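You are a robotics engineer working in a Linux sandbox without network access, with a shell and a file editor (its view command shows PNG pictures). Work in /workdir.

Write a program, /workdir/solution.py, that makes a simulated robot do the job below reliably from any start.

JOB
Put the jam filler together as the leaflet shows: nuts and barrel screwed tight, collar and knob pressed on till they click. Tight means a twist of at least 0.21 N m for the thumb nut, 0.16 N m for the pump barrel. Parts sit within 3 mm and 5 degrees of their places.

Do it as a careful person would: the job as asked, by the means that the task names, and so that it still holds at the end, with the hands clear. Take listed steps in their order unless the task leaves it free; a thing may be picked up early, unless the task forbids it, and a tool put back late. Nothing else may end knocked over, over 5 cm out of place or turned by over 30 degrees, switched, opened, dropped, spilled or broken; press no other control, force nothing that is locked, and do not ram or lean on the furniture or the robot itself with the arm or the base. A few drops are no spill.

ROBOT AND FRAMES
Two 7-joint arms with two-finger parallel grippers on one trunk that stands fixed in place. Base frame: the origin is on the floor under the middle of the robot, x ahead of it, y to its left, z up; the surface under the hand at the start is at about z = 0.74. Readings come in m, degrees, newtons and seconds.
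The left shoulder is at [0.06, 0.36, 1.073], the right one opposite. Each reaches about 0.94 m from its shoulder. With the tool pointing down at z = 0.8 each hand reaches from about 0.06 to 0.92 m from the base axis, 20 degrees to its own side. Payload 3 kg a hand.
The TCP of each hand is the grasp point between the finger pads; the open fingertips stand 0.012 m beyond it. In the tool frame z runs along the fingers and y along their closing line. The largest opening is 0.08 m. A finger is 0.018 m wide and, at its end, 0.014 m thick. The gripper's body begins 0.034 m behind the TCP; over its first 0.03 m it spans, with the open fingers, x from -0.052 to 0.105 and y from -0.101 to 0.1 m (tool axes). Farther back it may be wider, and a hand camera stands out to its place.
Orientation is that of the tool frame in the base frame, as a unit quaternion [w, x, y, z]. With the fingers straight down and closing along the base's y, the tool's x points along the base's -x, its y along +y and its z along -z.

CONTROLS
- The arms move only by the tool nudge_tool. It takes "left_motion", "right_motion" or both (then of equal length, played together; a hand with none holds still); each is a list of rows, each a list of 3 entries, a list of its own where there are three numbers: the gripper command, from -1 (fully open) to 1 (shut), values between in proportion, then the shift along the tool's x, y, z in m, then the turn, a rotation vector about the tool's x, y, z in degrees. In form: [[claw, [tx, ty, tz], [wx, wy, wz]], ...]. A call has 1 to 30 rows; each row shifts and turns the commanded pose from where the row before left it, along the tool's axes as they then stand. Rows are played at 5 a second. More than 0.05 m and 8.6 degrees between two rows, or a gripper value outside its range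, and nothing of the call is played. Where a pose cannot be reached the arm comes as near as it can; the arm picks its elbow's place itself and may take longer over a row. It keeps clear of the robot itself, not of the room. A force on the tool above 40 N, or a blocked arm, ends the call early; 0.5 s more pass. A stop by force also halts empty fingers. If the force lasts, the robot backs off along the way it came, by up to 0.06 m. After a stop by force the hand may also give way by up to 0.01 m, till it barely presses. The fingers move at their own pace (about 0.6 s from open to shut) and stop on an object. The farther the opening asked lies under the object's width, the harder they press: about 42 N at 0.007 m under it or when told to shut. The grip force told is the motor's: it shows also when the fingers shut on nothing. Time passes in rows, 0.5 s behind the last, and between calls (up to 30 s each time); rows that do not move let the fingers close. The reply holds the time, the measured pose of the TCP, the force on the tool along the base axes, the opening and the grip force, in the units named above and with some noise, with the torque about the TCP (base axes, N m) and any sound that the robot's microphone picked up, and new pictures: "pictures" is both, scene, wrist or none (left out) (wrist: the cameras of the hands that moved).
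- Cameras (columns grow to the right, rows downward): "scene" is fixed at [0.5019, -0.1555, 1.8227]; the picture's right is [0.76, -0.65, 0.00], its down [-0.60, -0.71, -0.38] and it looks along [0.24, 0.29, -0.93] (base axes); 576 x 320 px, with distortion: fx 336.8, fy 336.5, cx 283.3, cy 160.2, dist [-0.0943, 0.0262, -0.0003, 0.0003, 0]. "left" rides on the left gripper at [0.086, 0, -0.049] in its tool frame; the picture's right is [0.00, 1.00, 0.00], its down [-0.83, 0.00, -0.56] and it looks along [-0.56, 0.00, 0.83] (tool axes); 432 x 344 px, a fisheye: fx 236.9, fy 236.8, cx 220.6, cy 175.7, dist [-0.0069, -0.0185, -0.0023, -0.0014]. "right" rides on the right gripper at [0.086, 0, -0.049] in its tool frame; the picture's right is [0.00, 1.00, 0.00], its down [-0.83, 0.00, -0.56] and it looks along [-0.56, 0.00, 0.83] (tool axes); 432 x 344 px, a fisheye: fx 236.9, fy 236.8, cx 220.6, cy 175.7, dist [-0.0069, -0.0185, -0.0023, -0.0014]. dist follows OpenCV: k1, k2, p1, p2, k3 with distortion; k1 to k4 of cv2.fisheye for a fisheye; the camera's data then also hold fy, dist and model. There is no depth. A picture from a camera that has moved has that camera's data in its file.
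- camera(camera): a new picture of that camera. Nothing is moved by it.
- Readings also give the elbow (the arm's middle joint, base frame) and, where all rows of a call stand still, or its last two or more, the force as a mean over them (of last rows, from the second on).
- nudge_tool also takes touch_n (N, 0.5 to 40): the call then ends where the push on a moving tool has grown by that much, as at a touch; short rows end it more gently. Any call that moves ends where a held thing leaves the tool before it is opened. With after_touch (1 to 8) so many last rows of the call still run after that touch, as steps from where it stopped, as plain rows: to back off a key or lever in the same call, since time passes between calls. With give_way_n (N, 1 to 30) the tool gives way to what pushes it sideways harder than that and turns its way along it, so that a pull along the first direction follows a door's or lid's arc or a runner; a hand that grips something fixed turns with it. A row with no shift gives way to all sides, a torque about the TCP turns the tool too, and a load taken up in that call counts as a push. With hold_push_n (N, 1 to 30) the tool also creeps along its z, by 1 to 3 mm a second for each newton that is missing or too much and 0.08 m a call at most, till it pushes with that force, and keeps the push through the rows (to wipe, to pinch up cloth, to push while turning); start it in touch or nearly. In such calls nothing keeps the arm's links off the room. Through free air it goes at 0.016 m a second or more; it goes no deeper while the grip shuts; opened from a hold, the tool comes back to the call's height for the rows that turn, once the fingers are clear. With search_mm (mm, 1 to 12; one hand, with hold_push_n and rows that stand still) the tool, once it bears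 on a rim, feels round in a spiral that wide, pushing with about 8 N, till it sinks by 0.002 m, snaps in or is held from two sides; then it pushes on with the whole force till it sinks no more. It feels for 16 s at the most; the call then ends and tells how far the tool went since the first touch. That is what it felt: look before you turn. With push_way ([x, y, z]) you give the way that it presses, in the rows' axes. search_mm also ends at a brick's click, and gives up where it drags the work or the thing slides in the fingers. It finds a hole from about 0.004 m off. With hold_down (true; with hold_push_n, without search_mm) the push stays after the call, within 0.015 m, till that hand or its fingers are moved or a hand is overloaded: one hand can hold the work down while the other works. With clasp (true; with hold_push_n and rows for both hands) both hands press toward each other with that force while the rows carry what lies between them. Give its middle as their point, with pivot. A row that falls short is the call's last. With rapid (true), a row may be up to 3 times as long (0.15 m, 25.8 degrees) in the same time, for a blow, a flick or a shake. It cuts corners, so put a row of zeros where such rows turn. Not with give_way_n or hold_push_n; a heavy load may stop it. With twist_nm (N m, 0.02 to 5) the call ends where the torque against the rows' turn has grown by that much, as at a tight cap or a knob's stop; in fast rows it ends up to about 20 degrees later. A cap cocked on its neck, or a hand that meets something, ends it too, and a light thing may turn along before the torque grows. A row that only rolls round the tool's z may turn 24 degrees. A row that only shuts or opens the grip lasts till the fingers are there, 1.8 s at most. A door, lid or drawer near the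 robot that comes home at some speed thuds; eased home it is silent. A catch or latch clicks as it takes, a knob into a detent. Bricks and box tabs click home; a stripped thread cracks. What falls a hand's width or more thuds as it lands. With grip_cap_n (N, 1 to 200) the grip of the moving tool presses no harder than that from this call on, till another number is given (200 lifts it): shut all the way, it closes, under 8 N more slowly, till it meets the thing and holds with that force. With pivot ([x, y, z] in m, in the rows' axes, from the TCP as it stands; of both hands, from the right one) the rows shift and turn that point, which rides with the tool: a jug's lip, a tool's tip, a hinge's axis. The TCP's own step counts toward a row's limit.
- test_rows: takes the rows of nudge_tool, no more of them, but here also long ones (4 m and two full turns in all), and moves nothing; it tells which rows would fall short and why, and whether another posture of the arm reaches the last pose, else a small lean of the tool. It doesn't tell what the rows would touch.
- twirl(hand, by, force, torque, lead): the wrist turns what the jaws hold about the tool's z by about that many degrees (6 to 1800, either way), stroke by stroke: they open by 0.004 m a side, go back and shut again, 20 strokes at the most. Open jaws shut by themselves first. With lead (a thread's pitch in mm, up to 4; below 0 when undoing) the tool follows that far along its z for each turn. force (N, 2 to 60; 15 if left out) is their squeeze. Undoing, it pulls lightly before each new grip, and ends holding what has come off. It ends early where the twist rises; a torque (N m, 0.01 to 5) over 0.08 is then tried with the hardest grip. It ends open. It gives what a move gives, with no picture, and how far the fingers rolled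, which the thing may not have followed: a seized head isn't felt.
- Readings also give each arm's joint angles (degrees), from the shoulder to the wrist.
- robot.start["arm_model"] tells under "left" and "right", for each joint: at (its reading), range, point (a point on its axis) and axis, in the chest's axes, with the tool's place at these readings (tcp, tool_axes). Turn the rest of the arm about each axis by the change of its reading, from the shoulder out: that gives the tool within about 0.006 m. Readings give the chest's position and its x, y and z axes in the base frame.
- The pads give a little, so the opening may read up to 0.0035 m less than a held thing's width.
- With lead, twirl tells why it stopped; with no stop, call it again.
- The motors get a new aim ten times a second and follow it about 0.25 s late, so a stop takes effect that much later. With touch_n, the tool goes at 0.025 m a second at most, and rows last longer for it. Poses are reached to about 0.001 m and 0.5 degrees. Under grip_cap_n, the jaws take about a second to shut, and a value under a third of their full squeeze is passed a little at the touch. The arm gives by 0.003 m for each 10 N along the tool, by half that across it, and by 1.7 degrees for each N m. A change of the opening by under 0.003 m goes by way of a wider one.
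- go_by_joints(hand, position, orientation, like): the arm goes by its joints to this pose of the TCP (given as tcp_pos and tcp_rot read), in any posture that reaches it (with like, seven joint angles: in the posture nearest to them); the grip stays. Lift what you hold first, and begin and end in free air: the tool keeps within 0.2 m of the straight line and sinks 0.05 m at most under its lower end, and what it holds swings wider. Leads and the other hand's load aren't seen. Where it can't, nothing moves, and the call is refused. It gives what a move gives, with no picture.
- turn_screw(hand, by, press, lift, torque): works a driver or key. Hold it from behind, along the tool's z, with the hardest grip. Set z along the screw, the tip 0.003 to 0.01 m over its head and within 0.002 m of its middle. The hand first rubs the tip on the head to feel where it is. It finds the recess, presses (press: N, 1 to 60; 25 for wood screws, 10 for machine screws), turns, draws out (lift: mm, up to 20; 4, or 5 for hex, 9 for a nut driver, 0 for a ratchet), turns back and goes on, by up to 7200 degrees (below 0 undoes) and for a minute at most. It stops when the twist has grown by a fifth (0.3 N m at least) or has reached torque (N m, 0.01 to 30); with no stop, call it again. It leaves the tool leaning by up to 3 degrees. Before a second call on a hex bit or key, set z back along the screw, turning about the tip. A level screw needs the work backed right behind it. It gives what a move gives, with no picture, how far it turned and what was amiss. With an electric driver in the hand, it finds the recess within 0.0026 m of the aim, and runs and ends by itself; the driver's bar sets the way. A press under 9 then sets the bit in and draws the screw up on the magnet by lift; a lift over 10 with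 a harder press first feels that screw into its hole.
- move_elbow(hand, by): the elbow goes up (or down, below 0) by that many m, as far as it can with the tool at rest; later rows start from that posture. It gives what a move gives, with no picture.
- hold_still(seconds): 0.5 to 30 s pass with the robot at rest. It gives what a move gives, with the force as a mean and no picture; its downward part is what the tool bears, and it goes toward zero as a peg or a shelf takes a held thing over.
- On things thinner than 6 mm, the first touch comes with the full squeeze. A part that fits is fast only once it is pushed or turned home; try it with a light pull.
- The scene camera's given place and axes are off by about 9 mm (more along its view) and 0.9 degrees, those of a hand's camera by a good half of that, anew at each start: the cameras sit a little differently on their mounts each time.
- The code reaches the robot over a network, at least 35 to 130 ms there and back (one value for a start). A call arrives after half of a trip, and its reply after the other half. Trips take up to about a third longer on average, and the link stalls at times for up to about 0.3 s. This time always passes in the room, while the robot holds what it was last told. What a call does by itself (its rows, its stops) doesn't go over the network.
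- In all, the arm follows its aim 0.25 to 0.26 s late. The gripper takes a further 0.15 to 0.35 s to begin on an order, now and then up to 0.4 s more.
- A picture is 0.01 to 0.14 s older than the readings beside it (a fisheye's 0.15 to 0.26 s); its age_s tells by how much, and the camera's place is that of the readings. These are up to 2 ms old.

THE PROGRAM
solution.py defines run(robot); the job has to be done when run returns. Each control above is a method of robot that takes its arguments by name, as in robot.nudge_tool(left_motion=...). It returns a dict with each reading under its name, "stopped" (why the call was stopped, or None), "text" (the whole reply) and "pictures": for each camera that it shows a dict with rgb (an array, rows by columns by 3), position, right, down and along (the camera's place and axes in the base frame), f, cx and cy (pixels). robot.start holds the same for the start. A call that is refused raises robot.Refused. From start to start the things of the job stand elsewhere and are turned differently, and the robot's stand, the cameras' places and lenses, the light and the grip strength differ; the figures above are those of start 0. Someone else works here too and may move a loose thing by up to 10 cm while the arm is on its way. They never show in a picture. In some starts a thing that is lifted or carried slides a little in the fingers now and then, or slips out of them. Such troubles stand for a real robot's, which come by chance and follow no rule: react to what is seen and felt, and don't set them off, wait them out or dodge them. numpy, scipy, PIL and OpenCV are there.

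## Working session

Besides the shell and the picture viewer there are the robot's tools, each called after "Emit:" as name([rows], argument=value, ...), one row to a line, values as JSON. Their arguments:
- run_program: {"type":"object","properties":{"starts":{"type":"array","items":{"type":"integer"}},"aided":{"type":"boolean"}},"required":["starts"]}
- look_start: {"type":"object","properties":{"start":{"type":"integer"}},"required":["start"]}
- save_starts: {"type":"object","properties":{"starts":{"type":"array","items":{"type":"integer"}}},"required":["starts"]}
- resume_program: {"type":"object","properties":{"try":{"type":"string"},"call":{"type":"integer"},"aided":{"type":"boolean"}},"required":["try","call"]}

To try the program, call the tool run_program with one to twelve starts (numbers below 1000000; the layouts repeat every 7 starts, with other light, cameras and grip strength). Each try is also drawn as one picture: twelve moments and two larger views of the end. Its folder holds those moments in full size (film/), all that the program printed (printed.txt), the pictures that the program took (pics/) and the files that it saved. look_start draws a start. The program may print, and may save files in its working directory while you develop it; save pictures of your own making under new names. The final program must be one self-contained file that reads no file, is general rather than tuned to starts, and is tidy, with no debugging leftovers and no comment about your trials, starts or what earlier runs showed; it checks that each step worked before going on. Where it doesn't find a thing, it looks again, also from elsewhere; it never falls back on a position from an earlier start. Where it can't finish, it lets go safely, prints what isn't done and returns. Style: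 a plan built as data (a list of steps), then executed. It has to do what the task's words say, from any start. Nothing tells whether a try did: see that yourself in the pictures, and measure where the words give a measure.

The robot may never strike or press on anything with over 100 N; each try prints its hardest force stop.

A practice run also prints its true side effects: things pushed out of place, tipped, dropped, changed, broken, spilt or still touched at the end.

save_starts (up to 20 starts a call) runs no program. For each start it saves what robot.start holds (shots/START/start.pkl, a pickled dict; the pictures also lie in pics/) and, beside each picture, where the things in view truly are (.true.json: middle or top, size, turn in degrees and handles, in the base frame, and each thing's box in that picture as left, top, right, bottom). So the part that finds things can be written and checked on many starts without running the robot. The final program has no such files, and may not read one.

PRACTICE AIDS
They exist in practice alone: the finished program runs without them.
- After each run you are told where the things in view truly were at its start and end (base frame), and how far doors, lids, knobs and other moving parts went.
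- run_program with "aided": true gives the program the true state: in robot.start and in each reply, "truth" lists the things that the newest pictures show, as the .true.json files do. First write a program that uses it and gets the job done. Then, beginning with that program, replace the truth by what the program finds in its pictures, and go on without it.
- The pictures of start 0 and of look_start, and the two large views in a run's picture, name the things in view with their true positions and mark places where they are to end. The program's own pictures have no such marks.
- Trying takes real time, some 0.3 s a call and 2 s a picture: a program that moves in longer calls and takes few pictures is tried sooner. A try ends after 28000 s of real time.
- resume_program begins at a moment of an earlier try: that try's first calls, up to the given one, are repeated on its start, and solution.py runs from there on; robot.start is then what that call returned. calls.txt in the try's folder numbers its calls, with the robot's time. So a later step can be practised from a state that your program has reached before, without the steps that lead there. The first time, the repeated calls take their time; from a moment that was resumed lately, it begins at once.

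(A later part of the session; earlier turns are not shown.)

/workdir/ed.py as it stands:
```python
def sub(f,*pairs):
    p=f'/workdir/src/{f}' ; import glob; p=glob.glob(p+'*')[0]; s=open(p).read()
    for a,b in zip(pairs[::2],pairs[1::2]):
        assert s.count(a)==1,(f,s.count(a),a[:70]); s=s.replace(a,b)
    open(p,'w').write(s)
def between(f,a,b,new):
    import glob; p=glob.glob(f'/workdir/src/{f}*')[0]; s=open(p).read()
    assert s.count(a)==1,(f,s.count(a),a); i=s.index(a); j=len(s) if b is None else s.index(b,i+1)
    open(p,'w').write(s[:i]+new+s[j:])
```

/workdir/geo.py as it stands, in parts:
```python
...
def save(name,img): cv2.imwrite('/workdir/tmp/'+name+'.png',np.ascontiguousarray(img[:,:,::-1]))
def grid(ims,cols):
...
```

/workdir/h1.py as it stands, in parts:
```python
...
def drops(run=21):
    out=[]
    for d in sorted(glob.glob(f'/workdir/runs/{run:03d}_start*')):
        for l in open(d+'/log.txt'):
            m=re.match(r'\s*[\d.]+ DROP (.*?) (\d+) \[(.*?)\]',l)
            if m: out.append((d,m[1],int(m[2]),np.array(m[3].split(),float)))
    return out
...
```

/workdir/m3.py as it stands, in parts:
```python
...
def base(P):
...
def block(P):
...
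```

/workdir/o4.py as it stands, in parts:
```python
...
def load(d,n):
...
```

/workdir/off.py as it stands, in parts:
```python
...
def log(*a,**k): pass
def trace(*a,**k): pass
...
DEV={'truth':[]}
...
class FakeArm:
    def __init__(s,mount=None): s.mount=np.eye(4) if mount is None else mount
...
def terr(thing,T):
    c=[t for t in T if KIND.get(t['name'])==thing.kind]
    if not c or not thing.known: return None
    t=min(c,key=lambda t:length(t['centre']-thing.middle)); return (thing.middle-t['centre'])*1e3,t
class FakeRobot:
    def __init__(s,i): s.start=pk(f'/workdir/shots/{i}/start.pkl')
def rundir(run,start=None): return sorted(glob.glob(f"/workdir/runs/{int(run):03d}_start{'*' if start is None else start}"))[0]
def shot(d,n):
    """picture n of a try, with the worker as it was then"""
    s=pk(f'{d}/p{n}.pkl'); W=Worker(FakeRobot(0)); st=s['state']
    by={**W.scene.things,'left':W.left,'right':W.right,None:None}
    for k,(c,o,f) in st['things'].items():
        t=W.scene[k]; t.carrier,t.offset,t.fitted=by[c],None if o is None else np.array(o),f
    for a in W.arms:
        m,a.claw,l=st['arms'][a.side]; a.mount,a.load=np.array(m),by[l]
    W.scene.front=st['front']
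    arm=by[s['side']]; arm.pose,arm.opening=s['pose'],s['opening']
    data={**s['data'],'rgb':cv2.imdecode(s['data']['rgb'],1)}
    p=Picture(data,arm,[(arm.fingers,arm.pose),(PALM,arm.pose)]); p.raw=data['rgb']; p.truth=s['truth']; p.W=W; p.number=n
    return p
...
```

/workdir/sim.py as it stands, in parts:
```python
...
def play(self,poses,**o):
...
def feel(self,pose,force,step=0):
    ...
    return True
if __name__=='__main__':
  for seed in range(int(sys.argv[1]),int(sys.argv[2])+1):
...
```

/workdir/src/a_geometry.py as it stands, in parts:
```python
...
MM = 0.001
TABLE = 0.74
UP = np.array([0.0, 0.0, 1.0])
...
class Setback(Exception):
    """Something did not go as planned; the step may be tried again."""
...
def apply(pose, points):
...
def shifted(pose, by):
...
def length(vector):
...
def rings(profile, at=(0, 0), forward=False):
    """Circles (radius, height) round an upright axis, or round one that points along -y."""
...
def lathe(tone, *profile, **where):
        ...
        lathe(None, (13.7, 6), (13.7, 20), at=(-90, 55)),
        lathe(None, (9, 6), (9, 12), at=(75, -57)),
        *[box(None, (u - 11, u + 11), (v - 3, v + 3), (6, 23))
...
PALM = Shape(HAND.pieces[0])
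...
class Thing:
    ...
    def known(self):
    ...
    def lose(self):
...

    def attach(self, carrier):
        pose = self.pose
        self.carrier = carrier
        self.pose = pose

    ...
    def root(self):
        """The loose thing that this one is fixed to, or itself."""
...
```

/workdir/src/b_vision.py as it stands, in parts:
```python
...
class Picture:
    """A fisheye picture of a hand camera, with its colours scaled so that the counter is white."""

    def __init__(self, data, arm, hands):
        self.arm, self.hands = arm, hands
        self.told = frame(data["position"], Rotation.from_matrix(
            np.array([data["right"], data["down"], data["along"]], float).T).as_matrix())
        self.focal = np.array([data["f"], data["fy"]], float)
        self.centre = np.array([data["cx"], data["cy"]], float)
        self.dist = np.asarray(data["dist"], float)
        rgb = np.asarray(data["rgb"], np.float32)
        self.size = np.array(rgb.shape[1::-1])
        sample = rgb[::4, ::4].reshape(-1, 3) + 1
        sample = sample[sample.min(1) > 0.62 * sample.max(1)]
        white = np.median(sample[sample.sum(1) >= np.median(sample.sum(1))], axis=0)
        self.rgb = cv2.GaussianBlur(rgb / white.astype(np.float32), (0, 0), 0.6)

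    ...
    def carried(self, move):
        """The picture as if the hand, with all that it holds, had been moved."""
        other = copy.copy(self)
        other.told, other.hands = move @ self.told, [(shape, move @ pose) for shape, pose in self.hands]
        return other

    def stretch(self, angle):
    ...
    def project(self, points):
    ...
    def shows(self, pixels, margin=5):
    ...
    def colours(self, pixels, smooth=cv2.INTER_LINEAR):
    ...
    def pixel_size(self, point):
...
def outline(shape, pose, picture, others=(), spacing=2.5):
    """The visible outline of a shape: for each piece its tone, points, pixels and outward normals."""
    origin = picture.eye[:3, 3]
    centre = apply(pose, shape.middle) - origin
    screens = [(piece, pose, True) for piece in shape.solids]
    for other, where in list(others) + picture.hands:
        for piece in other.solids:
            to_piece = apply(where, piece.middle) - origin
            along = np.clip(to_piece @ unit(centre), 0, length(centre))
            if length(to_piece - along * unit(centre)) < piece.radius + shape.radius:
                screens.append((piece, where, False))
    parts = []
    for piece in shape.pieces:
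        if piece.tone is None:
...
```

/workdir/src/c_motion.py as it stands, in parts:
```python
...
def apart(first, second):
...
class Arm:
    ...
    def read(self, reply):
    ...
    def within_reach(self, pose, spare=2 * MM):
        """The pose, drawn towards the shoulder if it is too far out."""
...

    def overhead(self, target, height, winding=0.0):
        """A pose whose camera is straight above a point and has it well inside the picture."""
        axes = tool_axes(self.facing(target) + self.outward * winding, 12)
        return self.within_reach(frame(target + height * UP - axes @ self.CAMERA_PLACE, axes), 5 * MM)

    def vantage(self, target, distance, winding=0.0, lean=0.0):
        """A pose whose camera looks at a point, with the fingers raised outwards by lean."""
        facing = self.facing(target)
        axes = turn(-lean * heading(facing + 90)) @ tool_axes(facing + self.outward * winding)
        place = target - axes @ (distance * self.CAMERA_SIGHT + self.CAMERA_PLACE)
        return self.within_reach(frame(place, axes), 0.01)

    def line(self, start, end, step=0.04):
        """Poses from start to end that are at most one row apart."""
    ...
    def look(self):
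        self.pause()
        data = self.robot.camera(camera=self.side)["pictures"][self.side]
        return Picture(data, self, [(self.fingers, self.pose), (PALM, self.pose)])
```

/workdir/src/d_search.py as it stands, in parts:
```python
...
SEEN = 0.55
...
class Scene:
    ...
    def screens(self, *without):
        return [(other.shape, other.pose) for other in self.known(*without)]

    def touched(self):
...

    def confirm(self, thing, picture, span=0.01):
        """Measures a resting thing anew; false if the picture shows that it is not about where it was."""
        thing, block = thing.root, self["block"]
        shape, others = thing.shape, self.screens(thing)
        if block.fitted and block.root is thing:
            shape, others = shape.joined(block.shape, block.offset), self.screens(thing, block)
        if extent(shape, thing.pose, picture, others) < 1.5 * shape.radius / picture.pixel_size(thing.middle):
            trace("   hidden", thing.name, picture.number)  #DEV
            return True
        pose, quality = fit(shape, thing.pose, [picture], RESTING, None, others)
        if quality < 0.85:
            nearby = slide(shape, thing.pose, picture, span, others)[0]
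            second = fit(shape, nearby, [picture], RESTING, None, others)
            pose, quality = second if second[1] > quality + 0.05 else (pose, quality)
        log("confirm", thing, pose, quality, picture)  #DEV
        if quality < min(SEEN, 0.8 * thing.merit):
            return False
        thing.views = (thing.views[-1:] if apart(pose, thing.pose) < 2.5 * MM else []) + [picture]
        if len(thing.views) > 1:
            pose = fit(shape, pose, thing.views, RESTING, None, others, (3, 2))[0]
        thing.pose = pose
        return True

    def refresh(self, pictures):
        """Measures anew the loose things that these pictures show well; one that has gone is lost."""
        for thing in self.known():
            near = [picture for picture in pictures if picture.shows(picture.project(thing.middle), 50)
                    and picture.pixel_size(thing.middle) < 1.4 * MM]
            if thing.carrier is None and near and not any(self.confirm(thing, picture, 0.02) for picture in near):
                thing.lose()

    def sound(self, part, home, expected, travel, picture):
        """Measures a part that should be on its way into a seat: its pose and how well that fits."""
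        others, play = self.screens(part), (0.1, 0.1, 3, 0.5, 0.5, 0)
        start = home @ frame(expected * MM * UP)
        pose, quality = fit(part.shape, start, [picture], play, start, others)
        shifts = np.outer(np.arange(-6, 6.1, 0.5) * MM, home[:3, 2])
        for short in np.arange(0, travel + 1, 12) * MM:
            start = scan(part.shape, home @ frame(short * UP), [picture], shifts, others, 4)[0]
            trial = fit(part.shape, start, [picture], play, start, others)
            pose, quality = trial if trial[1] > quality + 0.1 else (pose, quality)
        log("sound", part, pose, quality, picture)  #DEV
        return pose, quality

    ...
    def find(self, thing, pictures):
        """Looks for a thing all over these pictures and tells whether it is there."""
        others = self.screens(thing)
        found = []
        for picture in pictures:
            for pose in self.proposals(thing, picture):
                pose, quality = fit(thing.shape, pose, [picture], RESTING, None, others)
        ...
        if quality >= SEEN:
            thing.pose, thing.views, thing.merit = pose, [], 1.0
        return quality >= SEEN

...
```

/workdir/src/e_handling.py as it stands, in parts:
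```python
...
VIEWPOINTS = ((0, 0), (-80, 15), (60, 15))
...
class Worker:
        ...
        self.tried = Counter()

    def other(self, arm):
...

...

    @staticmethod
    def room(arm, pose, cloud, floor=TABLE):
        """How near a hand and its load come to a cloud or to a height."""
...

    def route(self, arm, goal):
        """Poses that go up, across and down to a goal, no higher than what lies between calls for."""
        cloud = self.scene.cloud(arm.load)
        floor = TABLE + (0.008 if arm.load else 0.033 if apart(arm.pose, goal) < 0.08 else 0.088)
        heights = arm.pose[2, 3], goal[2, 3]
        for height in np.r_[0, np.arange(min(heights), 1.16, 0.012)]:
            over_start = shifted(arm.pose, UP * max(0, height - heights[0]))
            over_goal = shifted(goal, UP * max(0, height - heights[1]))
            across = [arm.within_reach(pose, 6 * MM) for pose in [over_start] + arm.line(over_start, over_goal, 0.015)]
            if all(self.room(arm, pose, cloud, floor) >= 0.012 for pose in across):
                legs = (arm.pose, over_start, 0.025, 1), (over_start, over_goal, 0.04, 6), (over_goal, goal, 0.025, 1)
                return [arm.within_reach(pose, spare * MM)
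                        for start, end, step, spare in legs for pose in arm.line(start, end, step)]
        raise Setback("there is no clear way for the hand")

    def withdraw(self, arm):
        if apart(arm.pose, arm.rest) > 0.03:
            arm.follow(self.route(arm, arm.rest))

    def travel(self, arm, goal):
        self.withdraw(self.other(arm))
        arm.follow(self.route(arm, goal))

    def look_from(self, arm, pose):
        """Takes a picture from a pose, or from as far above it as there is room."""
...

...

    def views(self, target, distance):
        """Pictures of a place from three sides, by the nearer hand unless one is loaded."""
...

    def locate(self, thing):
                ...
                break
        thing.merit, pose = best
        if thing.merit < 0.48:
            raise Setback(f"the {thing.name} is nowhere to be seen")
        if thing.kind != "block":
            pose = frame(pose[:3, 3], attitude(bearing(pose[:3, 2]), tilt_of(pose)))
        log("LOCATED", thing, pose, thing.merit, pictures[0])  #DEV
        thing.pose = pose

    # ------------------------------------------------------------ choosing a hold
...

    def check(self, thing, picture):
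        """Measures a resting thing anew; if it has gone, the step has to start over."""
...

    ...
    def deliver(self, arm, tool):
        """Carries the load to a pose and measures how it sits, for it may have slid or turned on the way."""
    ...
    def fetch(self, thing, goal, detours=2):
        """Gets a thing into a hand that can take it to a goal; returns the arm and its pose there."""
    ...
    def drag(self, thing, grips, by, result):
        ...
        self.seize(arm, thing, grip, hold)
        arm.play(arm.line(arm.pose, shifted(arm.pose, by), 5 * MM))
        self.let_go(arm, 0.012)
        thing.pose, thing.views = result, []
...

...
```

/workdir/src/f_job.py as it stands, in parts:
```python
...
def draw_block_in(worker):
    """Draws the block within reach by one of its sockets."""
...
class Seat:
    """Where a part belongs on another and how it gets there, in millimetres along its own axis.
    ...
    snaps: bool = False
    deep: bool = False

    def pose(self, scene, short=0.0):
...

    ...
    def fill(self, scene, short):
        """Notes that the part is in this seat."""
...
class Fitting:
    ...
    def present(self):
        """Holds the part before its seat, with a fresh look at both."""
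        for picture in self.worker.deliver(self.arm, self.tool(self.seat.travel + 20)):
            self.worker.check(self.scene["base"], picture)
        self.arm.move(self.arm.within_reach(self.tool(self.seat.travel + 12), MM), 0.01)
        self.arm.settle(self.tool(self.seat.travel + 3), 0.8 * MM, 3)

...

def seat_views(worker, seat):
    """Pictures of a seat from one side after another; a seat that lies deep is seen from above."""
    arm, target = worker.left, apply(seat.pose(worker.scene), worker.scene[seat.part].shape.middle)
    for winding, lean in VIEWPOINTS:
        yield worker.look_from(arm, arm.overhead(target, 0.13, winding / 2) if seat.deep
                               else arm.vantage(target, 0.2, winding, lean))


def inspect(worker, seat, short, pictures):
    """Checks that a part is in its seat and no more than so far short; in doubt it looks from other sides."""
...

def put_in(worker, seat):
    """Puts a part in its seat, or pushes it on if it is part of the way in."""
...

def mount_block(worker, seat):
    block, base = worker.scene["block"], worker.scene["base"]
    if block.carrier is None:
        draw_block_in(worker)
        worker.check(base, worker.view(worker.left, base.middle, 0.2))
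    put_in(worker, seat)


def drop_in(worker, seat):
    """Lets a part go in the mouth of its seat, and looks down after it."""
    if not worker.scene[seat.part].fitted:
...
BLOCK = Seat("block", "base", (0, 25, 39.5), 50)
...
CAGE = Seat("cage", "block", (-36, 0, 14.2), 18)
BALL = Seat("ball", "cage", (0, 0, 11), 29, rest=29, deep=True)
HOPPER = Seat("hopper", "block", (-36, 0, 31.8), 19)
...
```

```bash
cd /workdir && G='SETBACK|LOCATED|40 N|force|DROPPED' W=260 ./lg 23 33 | grep -v twirl | head -20; V=1 ./lg 23 33 | grep -B6 -A2 'force on the tool' | cut -c1-250 | head -30
```

```text
 182.3 SETBACK the collar is not where it was
 237.3 LOCATED collar q 0.93 pic 22 [632.2 -43.3 739.4] yaw -179.4 lean [ 0. -0.] d err [ 0.2 0.7 -0.7] tyaw -79.0 ttilt 0
 284.3 #133 l 6 [662.6 251.6 808.6] y-66.4 t0.0 F -2.0 1.3 0.2 M -0.14 -0.1 -0.07 w 7.5 35.8 stops so far: 1, the hardest at 40 N stopped in row 6 (left hand): the force on the tool passed its limit at 40 N (the readings are from after the stop)
 318.5 #154 l 13 {touch_n: 2} [733.6 522.7 753.5] y45.2 t0.2 F 0.1 0.4 0.7 M 0.04 0.0 0.01 w 26.5 36.2 stops so far: 1, the hardest at 40 N TOUCH13
 370.2 SETBACK the base is not where it was
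 521.6 SETBACK the board is nowhere to be seen
1009.0 SETBACK the barrel is nowhere to be seen
1188.3 SETBACK the board is nowhere to be seen
1339.9 SETBACK the board is nowhere to be seen
1489.2 SETBACK the board is nowhere to be seen
1507.1 #716 l 12 {touch_n: 2} [837.3 448.6 763.8] y-89.9 t0.2 F 0.1 0.8 -2.8 M 0.02 0.01 -0.02 w 48.1 36.3 stops so far: 1, the hardest at 40 N TOUCH11
 274.6 #125 l 9 [643.3 242.3 854.8] y-65.5 t0.2 F -0.6 -0.5 -0.3 M 0.01 0.01 0.01 w 31.6 0.0
 275.6 confirm base q 0.96 pic 31 [664.5 161.1 740. ] yaw -59.0 d [-0.3 0.1 0. ] err [-0.5 0.1 1.8] tyaw -59.0 ttilt 0
 278.9 #128 l 12 {touch_n: 4} [643.6 244.9 808.4] y-65.9 t0.2 F -0.1 1.1 0.3 M 0.01 -0.03 0.01 w 31.6 0.1
 279.9 confirm base q 0.90 pic 32 [664.7 160.8 740. ] yaw -58.9 d [ 0.2 -0.2 0. ] err [-0.3 -0.2 1.8] tyaw -59.0 ttilt 0
 281.3 #131 l 1 [643.9 244. 809.3] y-65.9 t0.2 F -0.1 0.1 -0.1 M -0.01 0.0 0.02 w 31.6 0.1
 282.4 #132 l 1 [643.7 243.9 809.3] y-65.9 t0.2 F -1.0 0.0 0.4 M 0.18 -0.2 -0.04 w 7.5 36.0
 284.3 #133 l 6 [662.6 251.6 808.6] y-66.4 t0.0 F -2.0 1.3 0.2 M -0.14 -0.1 -0.07 w 7.5 35.8 stops so far: 1, the hardest at 40 N stopped in row 6 (left hand): the force on the tool passed its limit at 40 N (the readings
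 285.5 #134 l 1 [662.6 251.6 808.6] y-66.4 t0.0 F 0.7 0.2 0.8 M 0.0 0.02 0.0 w 31.4 0.1 stops so far: 1, the hardest at 40 N
 286.8 #135 l 4 [661.5 252.2 847.8] y-66.4 t0.0 F 0.0 0.3 0.1 M 0.03 -0.01 0.03 w 31.4 0.1 stops so far: 1, the hardest at 40 N
```

```bash
cd /workdir && cat > o8.py <<'E'
from off import *
def crop(p,c,h,size=220,txt=''):
    c=p.project(np.array(c)); h=h/p.pixel_size(np.array(c0)); s=size/2/h
    M=np.array([[-s,0,size/2+s*c[0]],[0,-s,size/2+s*c[1]]]); im=cv2.warpAffine(p.raw,M,(size,size),flags=cv2.INTER_CUBIC)
    cv2.putText(im,txt,(2,14),0,0.45,(255,255,0),1); return im
ims=[]
import re
for s in (26,27,35):
    d=rundir(23,s); L=open(d+'/log.txt').read()
    ns=[int(x) for x in re.findall(r'sound cage q \S+ pic (\d+)',L)][:1]+[int(x) for x in re.findall(r'held ball q \S+ pic (\d+)',L)][:1]+[int(x) for x in re.findall(r'sound ball q \S+ pic (\d+)',L)][:3]
    print(s,ns)
    for n in ns:
        p=shot(d,n); c0=apply(BALL.pose(p.W.scene) if p.W.scene['cage'].fitted else CAGE.pose(p.W.scene),(0,0,0.02)); ims.append(crop(p,c0,0.03,txt=f'{s} {n}'))
save('a',grid(ims,5))
E
python3 o8.py
```

```text
26 [101, 105, 106, 107, 108]
27 [106, 110, 111, 112, 113]
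35 [148, 159, 160, 161, 162]
```

View /workdir/tmp/a.png

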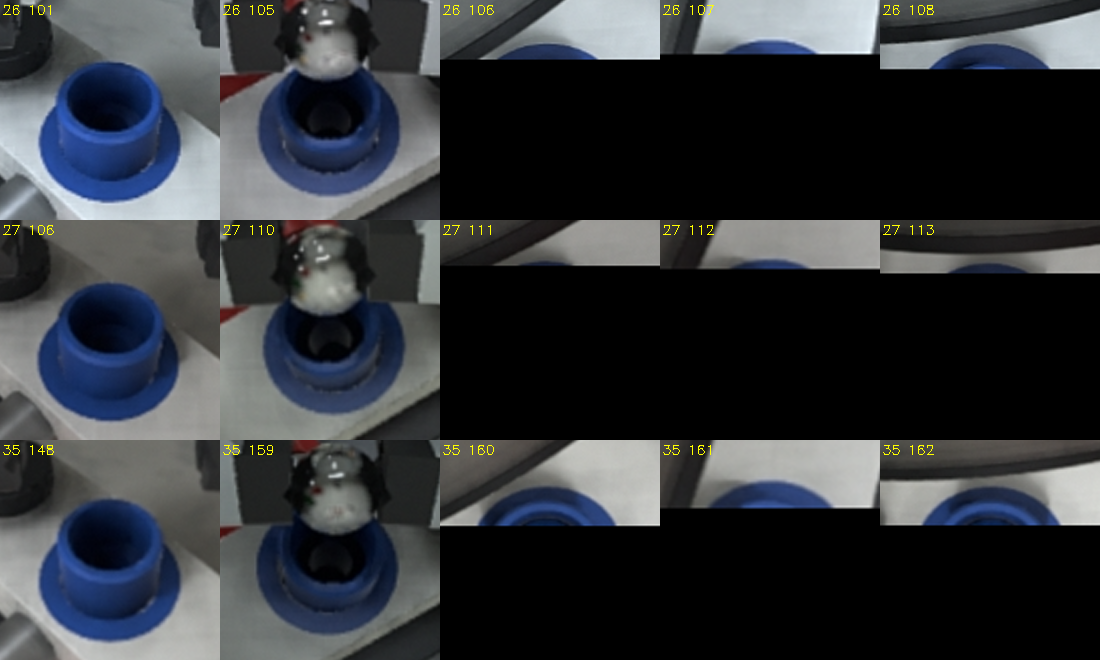

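```bash
cd /workdir && cat > o8.py <<'E'
from off import *
def crop(p,c0,h,size=200,txt=''):
    c=p.project(np.array(c0)); h=h/p.pixel_size(np.array(c0)); s=size/2/h
    M=np.array([[-s,0,size/2+s*c[0]],[0,-s,size/2+s*c[1]]]); im=cv2.warpAffine(p.raw,M,(size,size),flags=cv2.INTER_CUBIC)
    cv2.putText(im,txt,(2,14),0,0.45,(255,255,0),1); return im
if __name__=='__main__':
  ims=[]
  for run,s,ns in ((23,26,(112,113,114,115)),(23,27,(117,118,119,120)),(23,35,(166,167,168,169)),(20,23,(83,)),(20,25,(80,))):
    d=rundir(run,s)
    for n in ns:
        p=shot(d,n); c0=apply(CAGE.pose(p.W.scene),(0,0,0.03)); ims.append(crop(p,c0,0.03,txt=f'{s} {n}'))
  save('a',grid(ims,7))
E
python3 o8.py
```

```text
(no output)
```

View /workdir/tmp/a.png

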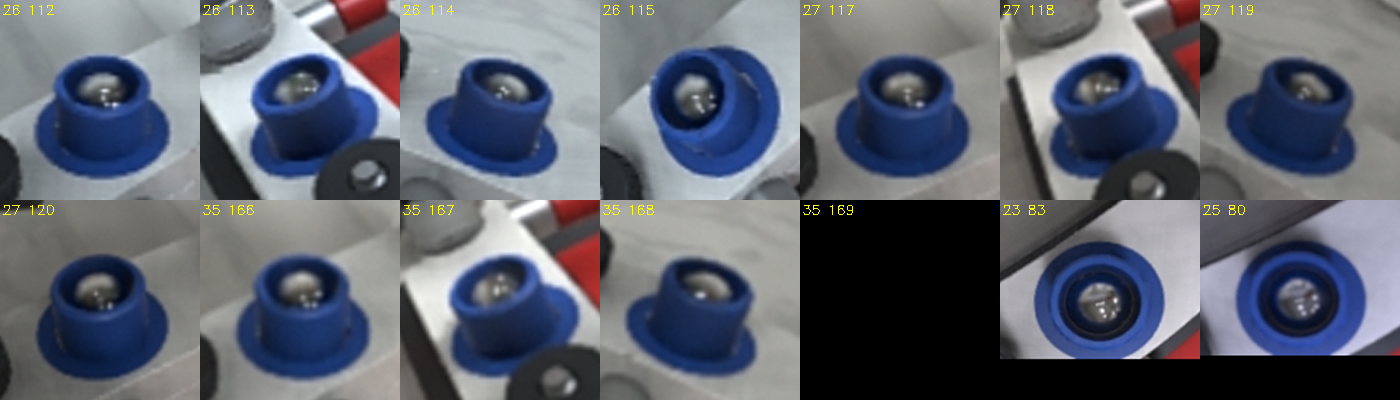

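```bash
cd /workdir && ./lg 23 35 '13.valve' | grep -v 'hidden' | head -24 | cut -c1-200; V=1 ./lg 23 35 | awk '$1>636 && $1<760' | grep -v hidden | cut -c1-200 | head -50
```

```text
1684.2 ===== 13 valve ball into the cage
1686.6 choose ball right 0 39.117 53 30 30
1698.3 confirm ball q 0.54 pic 149 [ 759.3 -242.1 750. ] yaw -89.0 d [ 0.2 10.4 0. ] err [ 5.3 -5.1 0. ] tyaw -89.0 ttilt 0
1698.3 SETBACK the ball is not where it was
1698.3 ===== 13 valve ball into the cage
1720.1 LOST ball 150 [ 0.7591 -0.2526 0.74 ] [([0.754, -0.237, 0.759], -89.0, 0)]
1739.8 CLOSE ball 153 [ 0.7542 -0.2372 0.7595] 0.776
1739.8 LOCATED ball q 0.78 pic 150 [ 754.6 -237.2 749.2] yaw 73.2 lean [-0. 0.] d err [ 0.6 -0.2 -0.8] tyaw -89.0 ttilt 0
1739.8 choose ball right 0 29.963 42 30 30
1747.2 confirm ball q 0.61 pic 156 [ 755.3 -236.4 749.2] yaw 74.3 lean [-0. 0.] d [0.8 0.8 0. ] err [ 1.3 0.6 -0.8] tyaw -89.0 ttilt 0
1769.8 held ball q 0.95 pic 159 [692.6 214.6 852.9] yaw -82.2 lean [ 0.1 -0.2] d [ 0.8 -0.4 0.1] err [-0.4 -0.4 -1. ] tyaw 114.0 ttilt 1
1769.8 confirm base q 0.73 pic 158 [683.6 171.8 740. ] yaw -67.1 d [ 0.7 -0.3 0. ] err [ 0.6 -0.2 1.8] tyaw -67.0 ttilt 0
1778.7 felt [ 0.8604 0.2076 29.5225]
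1794.2 sound ball q 0.00 pic 160 [692.3 215.7 804.7] yaw -67.4 d [ 0. -0. -29.] err [-0.7 0.7 -9.3] tyaw 114.0 ttilt 10
1794.2 short []
1798.9 sound ball q 0.00 pic 161 [692.4 215.6 804.7] yaw -67.3 d [ 0. -0. -29.] err [-0.6 0.6 -9.3] tyaw 114.0 ttilt 10
1798.9 short []
1804.8 sound ball q 0.00 pic 162 [692.3 215.3 804.7] yaw -67.1 d [ 0. 0. -29.] err [-0.7 0.3 -9.3] tyaw 114.0 ttilt 10
1804.8 short []
1804.8 SETBACK the ball is not in its seat
1804.8 ===== 13 valve ball into the cage
1815.2 sound ball q 0.00 pic 163 [692.2 215.3 833.7] yaw -67.3 d err [-0.8 0.3 19.7] tyaw 114.0 ttilt 10
1820.5 sound ball q 0.00 pic 164 [692.5 215.5 833.7] yaw -67.2 d err [-0.5 0.5 19.7] tyaw 114.0 ttilt 10
1826.7 sound ball q 0.00 pic 165 [692.3 215.2 834.2] yaw -67.0 lean [-0. 0.] d err [-0.7 0.2 20.2] tyaw 114.0 ttilt 10
 638.9 #290 l 16 [658.8 176.3 901.8] y-16.6 t0.2 F -0.3 0.5 0.3 M 0.0 -0.03 -0.01 w 60.2 0.0
 640.0 confirm base q 0.94 pic 76 [679. 169. 740.] yaw -66.4 d [-4.2 -0.6 0. ] err [ 0. -0. 1.8] tyaw -66.0 ttilt 0
 640.0 choose block left 0 39.112 -109 0 0
 645.1 #293 l 15 [839.3 408.3 807.1] y-104.9 t0.0 F -0.2 -0.2 1.0 M -0.05 -0.02 0.01 w 69.8 0.0
 646.3 confirm block q 0.98 pic 77 [839.4 407.4 740. ] yaw -105.7 d [-0.1 -1.5 0. ] err [ 0.7 -0.1 -0.1] tyaw -105.0 ttilt 0
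 647.7 #296 l 1 [839.6 407. 806.8] y-105.7 t0.0 F 0.5 0.1 0.1 M 0.02 0.01 -0.01 w 69.8 0.0
 650.8 #297 l 12 {touch_n: 4} [839.3 406.8 763.8] y-105.7 t0.0 F 0.7 -0.2 -0.5 M 0.03 0.01 -0.02 w 69.8 0.0
 651.9 confirm block q 0.89 pic 78 [839.5 407.8 740. ] yaw -105.2 d [0.1 0.4 0. ] err [ 0.8 0.2 -0.1] tyaw -105.0 ttilt 0
 653.3 #300 l 1 [840. 407.2 761.9] y-105.7 t0.0 F -0.2 0.4 -0.5 M -0.02 0.01 0.02 w 69.8 0.0
 655.2 #301 l 1 [840.1 407.3 762. ] y-105.7 t0.0 F 1.2 0.3 0.1 M 0.02 0.07 0.03 w 48.1 29.9
 657.6 #302 l 10 [744.5 245.8 868.8] y-78.2 t0.6 F -0.5 -2.8 1.9 M 0.22 -0.11 -0.02 w 0.0 23.5 stopped in row 8 (left hand): the held thing left the tool
 657.6 SETBACK the left hand did not arrive (stopped in row 8 (left hand): the held thing left the tool
 657.6 ===== 3 block onto the studs
 658.7 MARK 3 call 303
 659.9 DROPPED block [0.7365 0.2477 0.8595]
 661.5 #305 l 1 [745.4 249.5 865.7] y-78.1 t0.3 F 0.4 0.2 0.2 M 0.0 0.01 0.0 w 12.0 0.0
 662.9 #306 l 4 [744.4 250.9 906.2] y-78.1 t0.3 F 0.7 -0.4 -0.1 M -0.01 0.0 0.02 w 12.0 0.0
 667.0 #308 l 11 [672.8 257.8 914.7] y-9.3 t0.1 F 0.7 -0.6 0.0 M 0.03 -0.01 0.01 w 12.0 0.1
 671.8 #311 l 14 [692.2 319.6 906.4] y-89.6 t14.9 F -0.8 0.4 0.7 M 0.02 0.01 -0.02 w 12.0 0.0
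 677.8 #314 l 20 [652.7 204.5 900.3] y50.6 t15.2 F 0.7 0.4 -0.5 M 0.02 0.0 0.01 w 12.0 0.0
 679.0 LOST block 79 [0.7365 0.2477 0.74 ] [([0.821, 0.37, 0.756], -104.0, 0)]
 679.0 confirm base q 0.96 pic 79 [678.6 169.2 740. ] yaw -66.4 d [-0.5 0.3 0. ] err [-0.4 0.2 1.8] tyaw -66.0 ttilt 0
 679.0 confirm left nut q 1.00 pic 80 [607.6 341.3 740. ] yaw -0.3 d [-0. -0.2 0. ] err [0.6 0.3 0.3] tyaw -54.0 ttilt 0
 679.0 confirm right nut q 1.00 pic 79 [741.7 343.1 740. ] yaw 3.7 d [-1. 0.3 0. ] err [0.7 0.1 0.3] tyaw -86.0 ttilt 0
 697.9 #317 l 11 [765.4 370.2 915.5] y0.9 t0.2 F 0.4 0.2 0.0 M 0.01 -0.02 0.01 w 12.0 0.0
 702.7 #320 l 14 [769.9 423.4 907.5] y-79.6 t14.7 F 0.2 -0.7 0.0 M 0.0 0.04 0.0 w 12.0 0.0
 708.7 #323 l 20 [754.1 321.3 901.9] y61.0 t15.2 F 0.3 0.2 0.0 M 0.04 -0.01 -0.03 w 12.0 0.1
 709.8 CLOSE block 82 [0.8211 0.3699 0.7563] 0.971
 709.8 LOCATED block q 0.97 pic 79 [829.6 367.9 740.2] yaw -104.6 lean [-0. -0.] d err [-0.1 0.2 0. ] tyaw -104.0 ttilt 0
 728.4 #326 l 14 [654. 176.8 902.5] y-17.1 t0.3 F 0.4 0.0 0.1 M -0.03 0.01 0.03 w 12.0 0.0
 729.5 confirm base q 0.93 pic 85 [679.2 169.1 740. ] yaw -66.3 d [0.4 0. 0. ] err [0.2 0.1 1.8] tyaw -66.0 ttilt 0
 729.5 choose block left 0 36.163 -105 0 0
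 734.5 #329 l 14 [829.9 367.5 807.6] y-105.0 t0.2 F 0.1 0.7 0.0 M -0.02 0.02 -0.04 w 70.6 0.1
 735.6 confirm block q 0.90 pic 86 [829.8 368.4 740.2] yaw -104.5 lean [-0. -0.] d [0.2 0.5 0. ] err [0. 0.7 0. ] tyaw -104.0 ttilt 0
 739.1 #332 l 12 {touch_n: 4} [830. 368.2 763.2] y-104.5 t0.0 F -0.5 0.1 0.5 M 0.0 -0.03 0.05 w 70.6 0.1
 740.3 confirm block q 0.87 pic 87 [830. 368.5 740.2] yaw -104.1 lean [-0. -0.] d [0.2 0.1 0. ] err [0.2 0.7 0. ] tyaw -104.0 ttilt 0
 741.9 #335 l 1 [829.9 368.2 761.8] y-104.0 t0.2 F -0.1 -0.6 0.6 M 0.0 0.02 0.04 w 70.6 0.2
 743.6 #336 l 1 [829.9 368.2 762. ] y-104.1 t0.2 F 1.5 0.6 -0.2 M 0.15 -0.1 -0.06 w 47.9 30.4
 746.4 #337 l 9 [701.7 180.1 902.6] y-66.4 t0.2 F 0.0 0.4 -3.8 M -0.03 -0.01 -0.01 w 47.9 29.7
 749.0 #340 l 3 [701.6 179.3 870.3] y-66.5 t0.2 F -0.4 0.1 -3.0 M -0.04 0.0 0.04 w 47.9 29.7
 750.1 held block q 0.71 pic 89 [701.9 179.6 847.8] yaw -66.5 lean [-0.3 -0.2] d [ 0.5 -0.1 -0.5] err [ 0.6 0.1 -0.4] tyaw -67.0 ttilt 0
 753.9 #343 l 1 [701.8 179.3 864.4] y-66.4 t0.0 F -0.4 0.5 -4.0 M -0.05 -0.03 -0.02 w 47.9 29.8
 755.0 #344 l 1 [702. 179.1 854.5] y-66.4 t0.5 F 0.6 0.4 -4.3 M 0.0 0.0 0.0 w 47.9 30.3
```

```bash
cd /workdir && for s in 28 29 37; do echo "--- $s"; ./lg 23 $s 'DROPPED.block' | grep -v 'hidden\|confirm' | head -12 | cut -c1-200; done; V=1 ./lg 23 28 | awk '$1>252 && $1<275' | cut -c1-200;  V=1 ./lg 23 29 | awk '$1>240 && $1<256' | cut -c1-200
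```

```text
--- 28
 435.2 DROPPED block [ 0.6864 -0.0084 0.9048]
 452.4 LOST base 57 [0.6812 0.1682 0.74 ] [([0.682, 0.168, 0.784], -65.0, 0)]
 473.2 LOST block 60 [ 0.6864 -0.0084 0.74 ] [([0.669, 0.139, 0.785], 42.0, 90)]
 495.9 LOST block 63 [0.768 0.05 0.74 ] [([0.669, 0.139, 0.785], 42.0, 90)]
 519.6 LOST block 66 [ 0.768 -0.2 0.74 ] [([0.669, 0.139, 0.785], 42.0, 90)]
 540.9 LOST block 69 [0.768 0.3 0.74 ] [([0.669, 0.139, 0.785], 42.0, 90)]
 573.5 CLOSE block 72 [ 0.7337 -0.0282 0.7626] 0.0
 595.3 LOST block 75 [0.768 0.55 0.74 ] [([0.669, 0.139, 0.785], 42.0, 90)]
 595.3 SETBACK the block is nowhere to be seen
 595.3 ===== 3 block onto the studs
 628.0 LOST block 78 [ 0.6864 -0.0084 0.74 ] [([0.669, 0.139, 0.785], 42.0, 90)]
 652.4 LOST block 81 [0.768 0.05 0.74 ] [([0.669, 0.139, 0.785], 42.0, 90)]
--- 29
 437.0 DROPPED block [0.6856 0.0149 0.9043]
 454.4 LOST base 53 [0.6761 0.1743 0.74 ] [([0.676, 0.174, 0.784], -73.0, 0)]
 472.2 LOST block 56 [0.6856 0.0149 0.74 ] [([0.698, 0.12, 0.768], 28.0, 0)]
 498.1 CLOSE block 59 [0.6985 0.1197 0.768 ] 0.991
 498.1 LOCATED block q 0.99 pic 56 [694. 127.7 751.6] yaw 27.6 lean [-0. -0.] d err [ 0.2 -0.3 -0.5] tyaw 28.0 ttilt 0
 525.5 LOST collar 62 [0.5857 0.0077 0.74 ] [([0.586, 0.006, 0.748], -89.0, 0)]
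 559.8 CLOSE collar 65 [0.5861 0.0062 0.7477] 0.951
 559.8 LOCATED collar q 0.95 pic 62 [586.1 6.4 739.8] yaw -26.3 d err [ 0.1 0.4 -0.3] tyaw -89.0 ttilt 0
 582.5 LOST left nut 68 [0.8764 0.3433 0.74 ] [([0.7, 0.338, 0.747], -94.0, 0), ([0.877, 0.343, 0.747], -88.0, 0)]
 627.2 CLOSE left nut 71 [0.8769 0.3434 0.7475] 1.0
 627.2 LOCATED left nut q 1.00 pic 68 [876.9 343.6 740.1] yaw -13.4 d err [-0.1 0.6 0.4] tyaw -88.0 ttilt 0
 646.8 stopover block 0 False -inf
--- 37
 857.1 DROPPED block [0.7189 0.0917 0.8965]
 875.8 LOST base 97 [0.6778 0.1617 0.74 ] [([0.68, 0.165, 0.784], -66.0, 0)]
 894.0 LOST block 100 [0.7189 0.0917 0.74 ] [([0.855, 0.095, 0.756], -103.0, 180)]
 914.5 LOST block 103 [0.772 0.05 0.74 ] [([0.855, 0.095, 0.756], -103.0, 180)]
 933.2 LOST block 106 [0.772 0.3 0.74 ] [([0.855, 0.095, 0.756], -103.0, 180)]
 961.8 LOST block 109 [ 0.772 -0.2 0.74 ] [([0.855, 0.095, 0.756], -103.0, 180)]
 986.8 LOST block 112 [0.772 0.55 0.74 ] [([0.855, 0.095, 0.756], -103.0, 180)]
 986.8 SETBACK the block is nowhere to be seen
 986.8 ===== 3 block onto the studs
1028.1 LOST block 115 [0.7189 0.0917 0.74 ] [([0.855, 0.095, 0.756], -103.0, 180)]
1049.4 LOST block 118 [0.772 0.05 0.74 ] [([0.855, 0.095, 0.756], -103.0, 180)]
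1070.8 LOST block 121 [0.772 0.3 0.74 ] [([0.855, 0.095, 0.756], -103.0, 180)]
 252.7 MARK 3 call 133
 252.7 choose block left 0 46.397 -21 10 10
 252.7 aside lid [0.6798 0.4395 0.74 ] [0.6329 0.5493 0.74 ]
 252.7 choose lid left 0 49.95 0 0 0
 261.1 #134 l 10 [678.1 440.9 814.5] y7.5 t0.3 F 0.7 0.0 0.8 M -0.03 0.02 0.02 w 40.8 0.0
 262.1 confirm lid q 0.93 pic 31 [678.4 439.2 740. ] yaw 6.9 d [-1.4 -0.3 0. ] err [-0.6 0.2 -0.2] tyaw -79.0 ttilt 0
 265.3 #137 l 12 {touch_n: 4} [678.1 438.6 770.4] y7.0 t0.4 F -0.1 0.4 0.8 M 0.01 0.01 0.02 w 40.8 0.1
 266.3 confirm lid q 0.84 pic 32 [678.1 439. 740. ] yaw 8.1 d [-0.3 -0.2 0. ] err [-0.9 0. -0.2] tyaw -79.0 ttilt 0
 267.4 #140 l 1 [678.2 439.9 769.4] y9.1 t0.5 F -0.2 -0.5 -1.2 M -0.02 0.01 -0.03 w 40.8 0.1
 268.2 #141 l 1 [677.9 438.7 770.3] y8.9 t0.4 F -0.4 0.3 -0.3 M 0.02 -0.03 0.01 w 40.8 0.2
 269.4 #142 l 1 [678.6 439.4 770.3] y8.9 t0.4 F -0.1 0.7 0.3 M -0.01 0.07 -0.01 w 22.6 28.7
 271.4 #143 l 6 [632.3 550.2 821.6] y15.2 t0.2 F 0.5 0.8 -0.1 M 0.01 -0.04 -0.03 w 0.0 19.3
 272.5 SETBACK the lid has slipped out of the fingers
 272.5 ===== 3 block onto the studs
 273.6 MARK 3 call 146
 274.6 DROPPED lid [0.6319 0.5498 0.8081]
 241.2 #106 l 13 [775.1 491.4 816.2] y8.6 t0.3 F -1.0 -0.5 -0.5 M -0.02 0.02 -0.03 w 45.3 0.1
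 242.3 confirm cage q 0.96 pic 27 [775. 490.9 740. ] yaw 9.1 d [-0.1 -0.1 0. ] err [-0. 0.9 0.1] tyaw -79.0 ttilt 0
 243.4 #109 l 1 [775.2 490.6 816.7] y9.5 t0.4 F 0.0 -0.7 0.9 M 0.03 0.02 -0.05 w 45.3 0.1
 246.4 #110 l 12 {touch_n: 4} [775.3 490.4 772.4] y9.4 t0.5 F -0.3 0.4 0.7 M -0.01 0.01 0.01 w 45.3 0.1
 247.5 confirm cage q 0.89 pic 28 [775.9 490.8 740. ] yaw 10.5 d [ 0.9 -0.1 0. ] err [0.9 0.8 0.1] tyaw -79.0 ttilt 0
 248.8 #113 l 1 [775.2 491.2 770.9] y10.9 t0.3 F 0.0 0.4 0.0 M 0.02 0.02 0.02 w 45.3 0.1
 249.6 #114 l 1 [775.1 491.1 773.1] y10.8 t0.2 F 0.6 -0.3 0.2 M -0.04 -0.01 0.01 w 45.3 0.0
 250.4 #115 l 1 [774.9 490.1 771.8] y10.8 t0.3 F -0.1 0.4 0.4 M 0.0 0.02 0.03 w 45.3 0.1
 251.8 #116 l 1 [775. 490.2 771.9] y10.8 t0.3 F -0.8 0.2 -0.5 M 0.0 0.01 -0.01 w 27.5 41.8
 253.8 #117 l 5 [717.9 556. 824. ] y14.6 t0.4 F -0.2 0.1 -0.4 M 0.01 -0.01 0.02 w 0.1 13.8
 254.8 SETBACK the cage has slipped out of the fingers
 254.8 ===== 3 block onto the studs
```

```bash
cd /workdir && cp -r src tmp/src_023 && python3 - <<'E'
from ed import *
sub('b_','''    def __init__(self, data, arm, hands):
        self.arm, self.hands = arm, hands
''','''    def __init__(self, data, arm):
        self.arm, self.tool, self.fingers, self.load = arm, arm.pose, arm.fingers, arm.load
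''','''        other.told, other.hands = move @ self.told, [(shape, move @ pose) for shape, pose in self.hands]
        return other
''','''        other.told, other.tool = move @ self.told, move @ self.tool
        return other

    def screens(self, shape):
        """What the hand and its load put before the lens when this shape is looked for."""
        screens = [(self.fingers, self.tool), (PALM, self.tool)]
        if self.load is not None and self.load is self.arm.load and self.load.shape is not shape:
            screens.append((self.load.shape, self.tool @ self.load.offset))
        return screens
''','list(others) + picture.hands:','list(others) + picture.screens(shape):')
sub('c_','''        data = self.robot.camera(camera=self.side)["pictures"][self.side]
        return Picture(data, self, [(self.fingers, self.pose), (PALM, self.pose)])
''','''        return Picture(self.robot.camera(camera=self.side)["pictures"][self.side], self)
''')
between('c_','    def overhead(','    def vantage(','')
sub('a_','lathe(None, (9, 6), (9, 12), at=(75, -57)),','lathe(None, (9, 0), (9, 12), at=(75, -57)),')
sub('d_','''        return [(other.shape, other.pose) for other in self.known(*without)]
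''','''        """The things at rest, which may hide others."""
        return [(other.shape, other.pose) for other in self.known(*without) if other.root.carrier is None]
''','''    def confirm(self, thing, picture, span=0.01):
''','''    def confirm(self, thing, picture, span=0.01, least=SEEN):
''','''        if quality < min(SEEN, 0.8 * thing.merit):
            return False
''','''        if quality < least:
            return quality >= 0.8 * thing.merit
''')
between('d_','    def refresh(','    def sound(','''    def refresh(self, pictures):
        """Measures anew the loose things that these pictures show well, for a fall may have pushed them."""
        for thing, picture in product(self.known(), pictures):
            near = picture.shows(picture.project(thing.middle), 50) and picture.pixel_size(thing.middle) < 1.4 * MM
            if near and thing.carrier is None:
                self.confirm(thing, picture, 0.02, 0.8)

''')
between('e_','    def route(','    def withdraw(','''    def route(self, arm, goal):
        """Poses that lead to a goal over what lies between; a load goes slowly and no higher than need be."""
        cloud = self.scene.cloud(arm.load)
        step, climb = (0.018, 0.016) if arm.load else (0.036, 0.022)
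        floor = TABLE + (0.008 if arm.load else 0.033 if apart(arm.pose, goal) < 0.08 else 0.088)
        level = [arm.pose] + arm.line(arm.pose, shifted(goal, UP * (arm.pose - goal)[2, 3]), step)
        rows = np.arange(len(level))
        slopes = climb * np.maximum(np.abs(rows[:, None] - rows) - 1, 0)
        needed = np.full(len(level), min(arm.pose[2, 3], goal[2, 3]))
        needed[[0, -1]] = arm.pose[2, 3], goal[2, 3]
        while needed.max() < 1.17:
            heights = (needed - slopes).max(1)
            across = [arm.within_reach(shifted(pose, UP * (height - pose[2, 3])), 6 * MM)
                      for pose, height in zip(level, heights)]
            blocked = np.array([self.room(arm, pose, cloud, floor) < 0.012 for pose in across])
            if not blocked.any():
                up = arm.line(arm.pose, shifted(level[0], UP * (heights[0] - level[0][2, 3])), climb)
                down = arm.line(shifted(goal, UP * (heights[-1] - goal[2, 3])), goal, climb)
                ends = [[arm.within_reach(pose, MM) for pose in leg] for leg in (up, down)]
                return ends[0] + across[1:] + ends[1]
            needed[blocked] = heights[blocked] + 0.012
        raise Setback("there is no clear way for the hand")

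''')
sub('e_','''        arm.play(arm.line(arm.pose, shifted(arm.pose, by), 5 * MM))
''','''        arm.feel(shifted(arm.pose, by), 30, 5 * MM)
''','''        thing.merit, pose = best
        if thing.merit < 0.48:
            raise Setback(f"the {thing.name} is nowhere to be seen")
''','''        merit, pose = best
        if merit < 0.48:
            raise Setback(f"the {thing.name} is nowhere to be seen")
''','''        log("LOCATED", thing, pose, thing.merit, pictures[0])  #DEV
        thing.pose = pose
''','''        log("LOCATED", thing, pose, merit, pictures[0])  #DEV
        thing.found(pose, merit)
''')
sub('d_','''            thing.pose, thing.views, thing.merit = pose, [], 1.0
''','''            thing.found(pose, quality)
''')
sub('a_','''    def attach(self, carrier):''','''    def found(self, pose, merit):
        """Notes a search's result. A thing that had not moved after all is known to show badly."""
        unmoved = self.lost and length((pose - self.last_pose)[:3, 3]) < 4 * MM
        self.pose, self.views, self.merit = pose, [], min(self.merit, merit) / 2 if unmoved else merit

    def attach(self, carrier):''')
sub('f_','BALL = Seat("ball", "cage", (0, 0, 11), 29, rest=29, deep=True)','BALL = Seat("ball", "cage", (0, 0, 20.3), 20, rest=20, sunk=True)',
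'    deep: bool = False','    sunk: bool = False',
'''        for picture in self.worker.deliver(self.arm, self.tool(self.seat.travel + 20)):
            self.worker.check(self.scene["base"], picture)
''','''        early, late = self.worker.deliver(self.arm, self.tool(self.seat.travel + 20))
        if self.seat is not BLOCK:
            self.worker.check(self.scene["base"], early, late)
''','''        return None
    pose, quality = scene.sound(''','''        return None
    if seat.sunk:
        mouth = apply(seat.pose(scene), rings([(2, 16), (4, 16)]) * MM)
        trace("mouth", np.median(picture.colours(picture.project(mouth)[None])[..., 0]))  #DEV
        return 0.0 if np.median(picture.colours(picture.project(mouth)[None])[..., 0]) > 0.17 else None
    pose, quality = scene.sound(''')
between('f_','def seat_views(','def inspect(','''def seat_views(worker, seat):
    """Pictures of a seat from one side after another."""
    target = apply(seat.pose(worker.scene), worker.scene[seat.part].shape.middle)
    return (worker.view(worker.left, target, 0.2, *viewpoint) for viewpoint in VIEWPOINTS)


''')
sub('f_','''    """Lets a part go in the mouth of its seat, and looks down after it."""''','''    """Lets a part go just over the mouth of its seat, and looks whether it shows in there."""''',
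'''    if block.carrier is None:
        draw_block_in(worker)
        worker.check(base, worker.view(worker.left, base.middle, 0.2))
    put_in(worker, seat)
''','''    if block.carrier is None:
        draw_block_in(worker)
        worker.check(base, worker.view(worker.left, base.middle, 0.2))
        arm, tool = worker.fetch(block, seat.pose(worker.scene))
        beside = shifted(tool, base.pose[:3, :3] @ (0, 0.1, -0.018))
        worker.travel(arm, worker.with_room(arm, arm.within_reach(beside, 8 * MM)))
    put_in(worker, seat)
''','''def mount_block(worker, seat):
''','''def mount_block(worker, seat):
    """Looks at the base first, for the block will hide it, and lifts the block over it only from close by."""
''')
between('e_','    def look_from(','    def views(','''    def with_room(self, arm, pose):
        """The pose, raised as far as is needed to leave room round the hand."""
        cloud = self.scene.cloud(arm.load)
        while self.room(arm, pose, cloud) < 0.015:
            pose = arm.within_reach(shifted(pose, 0.01 * UP), 0.01)
        return pose

    def view(self, arm, target, distance, winding=0.0, lean=0.0):
        self.travel(arm, self.with_room(arm, arm.vantage(target, distance, winding, lean)))
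        return arm.look()

''')
between('e_','    def check(','    @staticmethod\n    def shut_on','''    def check(self, thing, *pictures):
        """Measures a resting thing anew; if it has gone, the step has to start over."""
        if not any([self.scene.confirm(thing, picture) for picture in pictures]):
            thing.root.lose()
            raise Setback(f"the {thing.root.name} is not where it was")

''')
s=open('off.py').read()
s=s.replace("p=Picture(data,arm,[(arm.fingers,arm.pose),(PALM,arm.pose)])","p=Picture(data,arm)")
open('off.py','w').write(s)
E
cat > o9.py <<'E'
from off import *
import re
for s in (26,27,35):
    d=rundir(23,s); L=open(d+'/log.txt').read()
    n0=int(re.findall(r'sound cage q \S+ pic (\d+)',L)[0]); n1=int(re.findall(r'LOST ball (\d+) \[0.6',L)[0])
    for n in (n0,n1,n1+1,n1+2):
        p=shot(d,n); sc=p.W.scene
        if not sc['cage'].fitted: CAGE.fill(sc,0)
        mouth = apply(BALL.pose(sc), rings([(2, 16), (4, 16)]) * MM)
        print(s,n,np.median(p.colours(p.project(mouth)[None]),axis=(0,1)))
E
python3 o9.py; grep -n "look_from\|\.hands" src/*.py
```

```text
26 101 [0.016  0.0587 0.1749]
26 112 [0.7729 0.7636 0.7662]
26 113 [0.5536 0.5623 0.5613]
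26 114 [0.705  0.7085 0.719 ]
27 106 [0.0149 0.0558 0.1889]
27 117 [0.8231 0.8138 0.8151]
27 118 [0.6598 0.64   0.6473]
27 119 [0.7498 0.754  0.7619]
35 148 [0.0127 0.0432 0.1543]
35 166 [0.7572 0.7651 0.7908]
35 167 [0.6566 0.6468 0.6686]
35 168 [0.7039 0.6836 0.6834]
```

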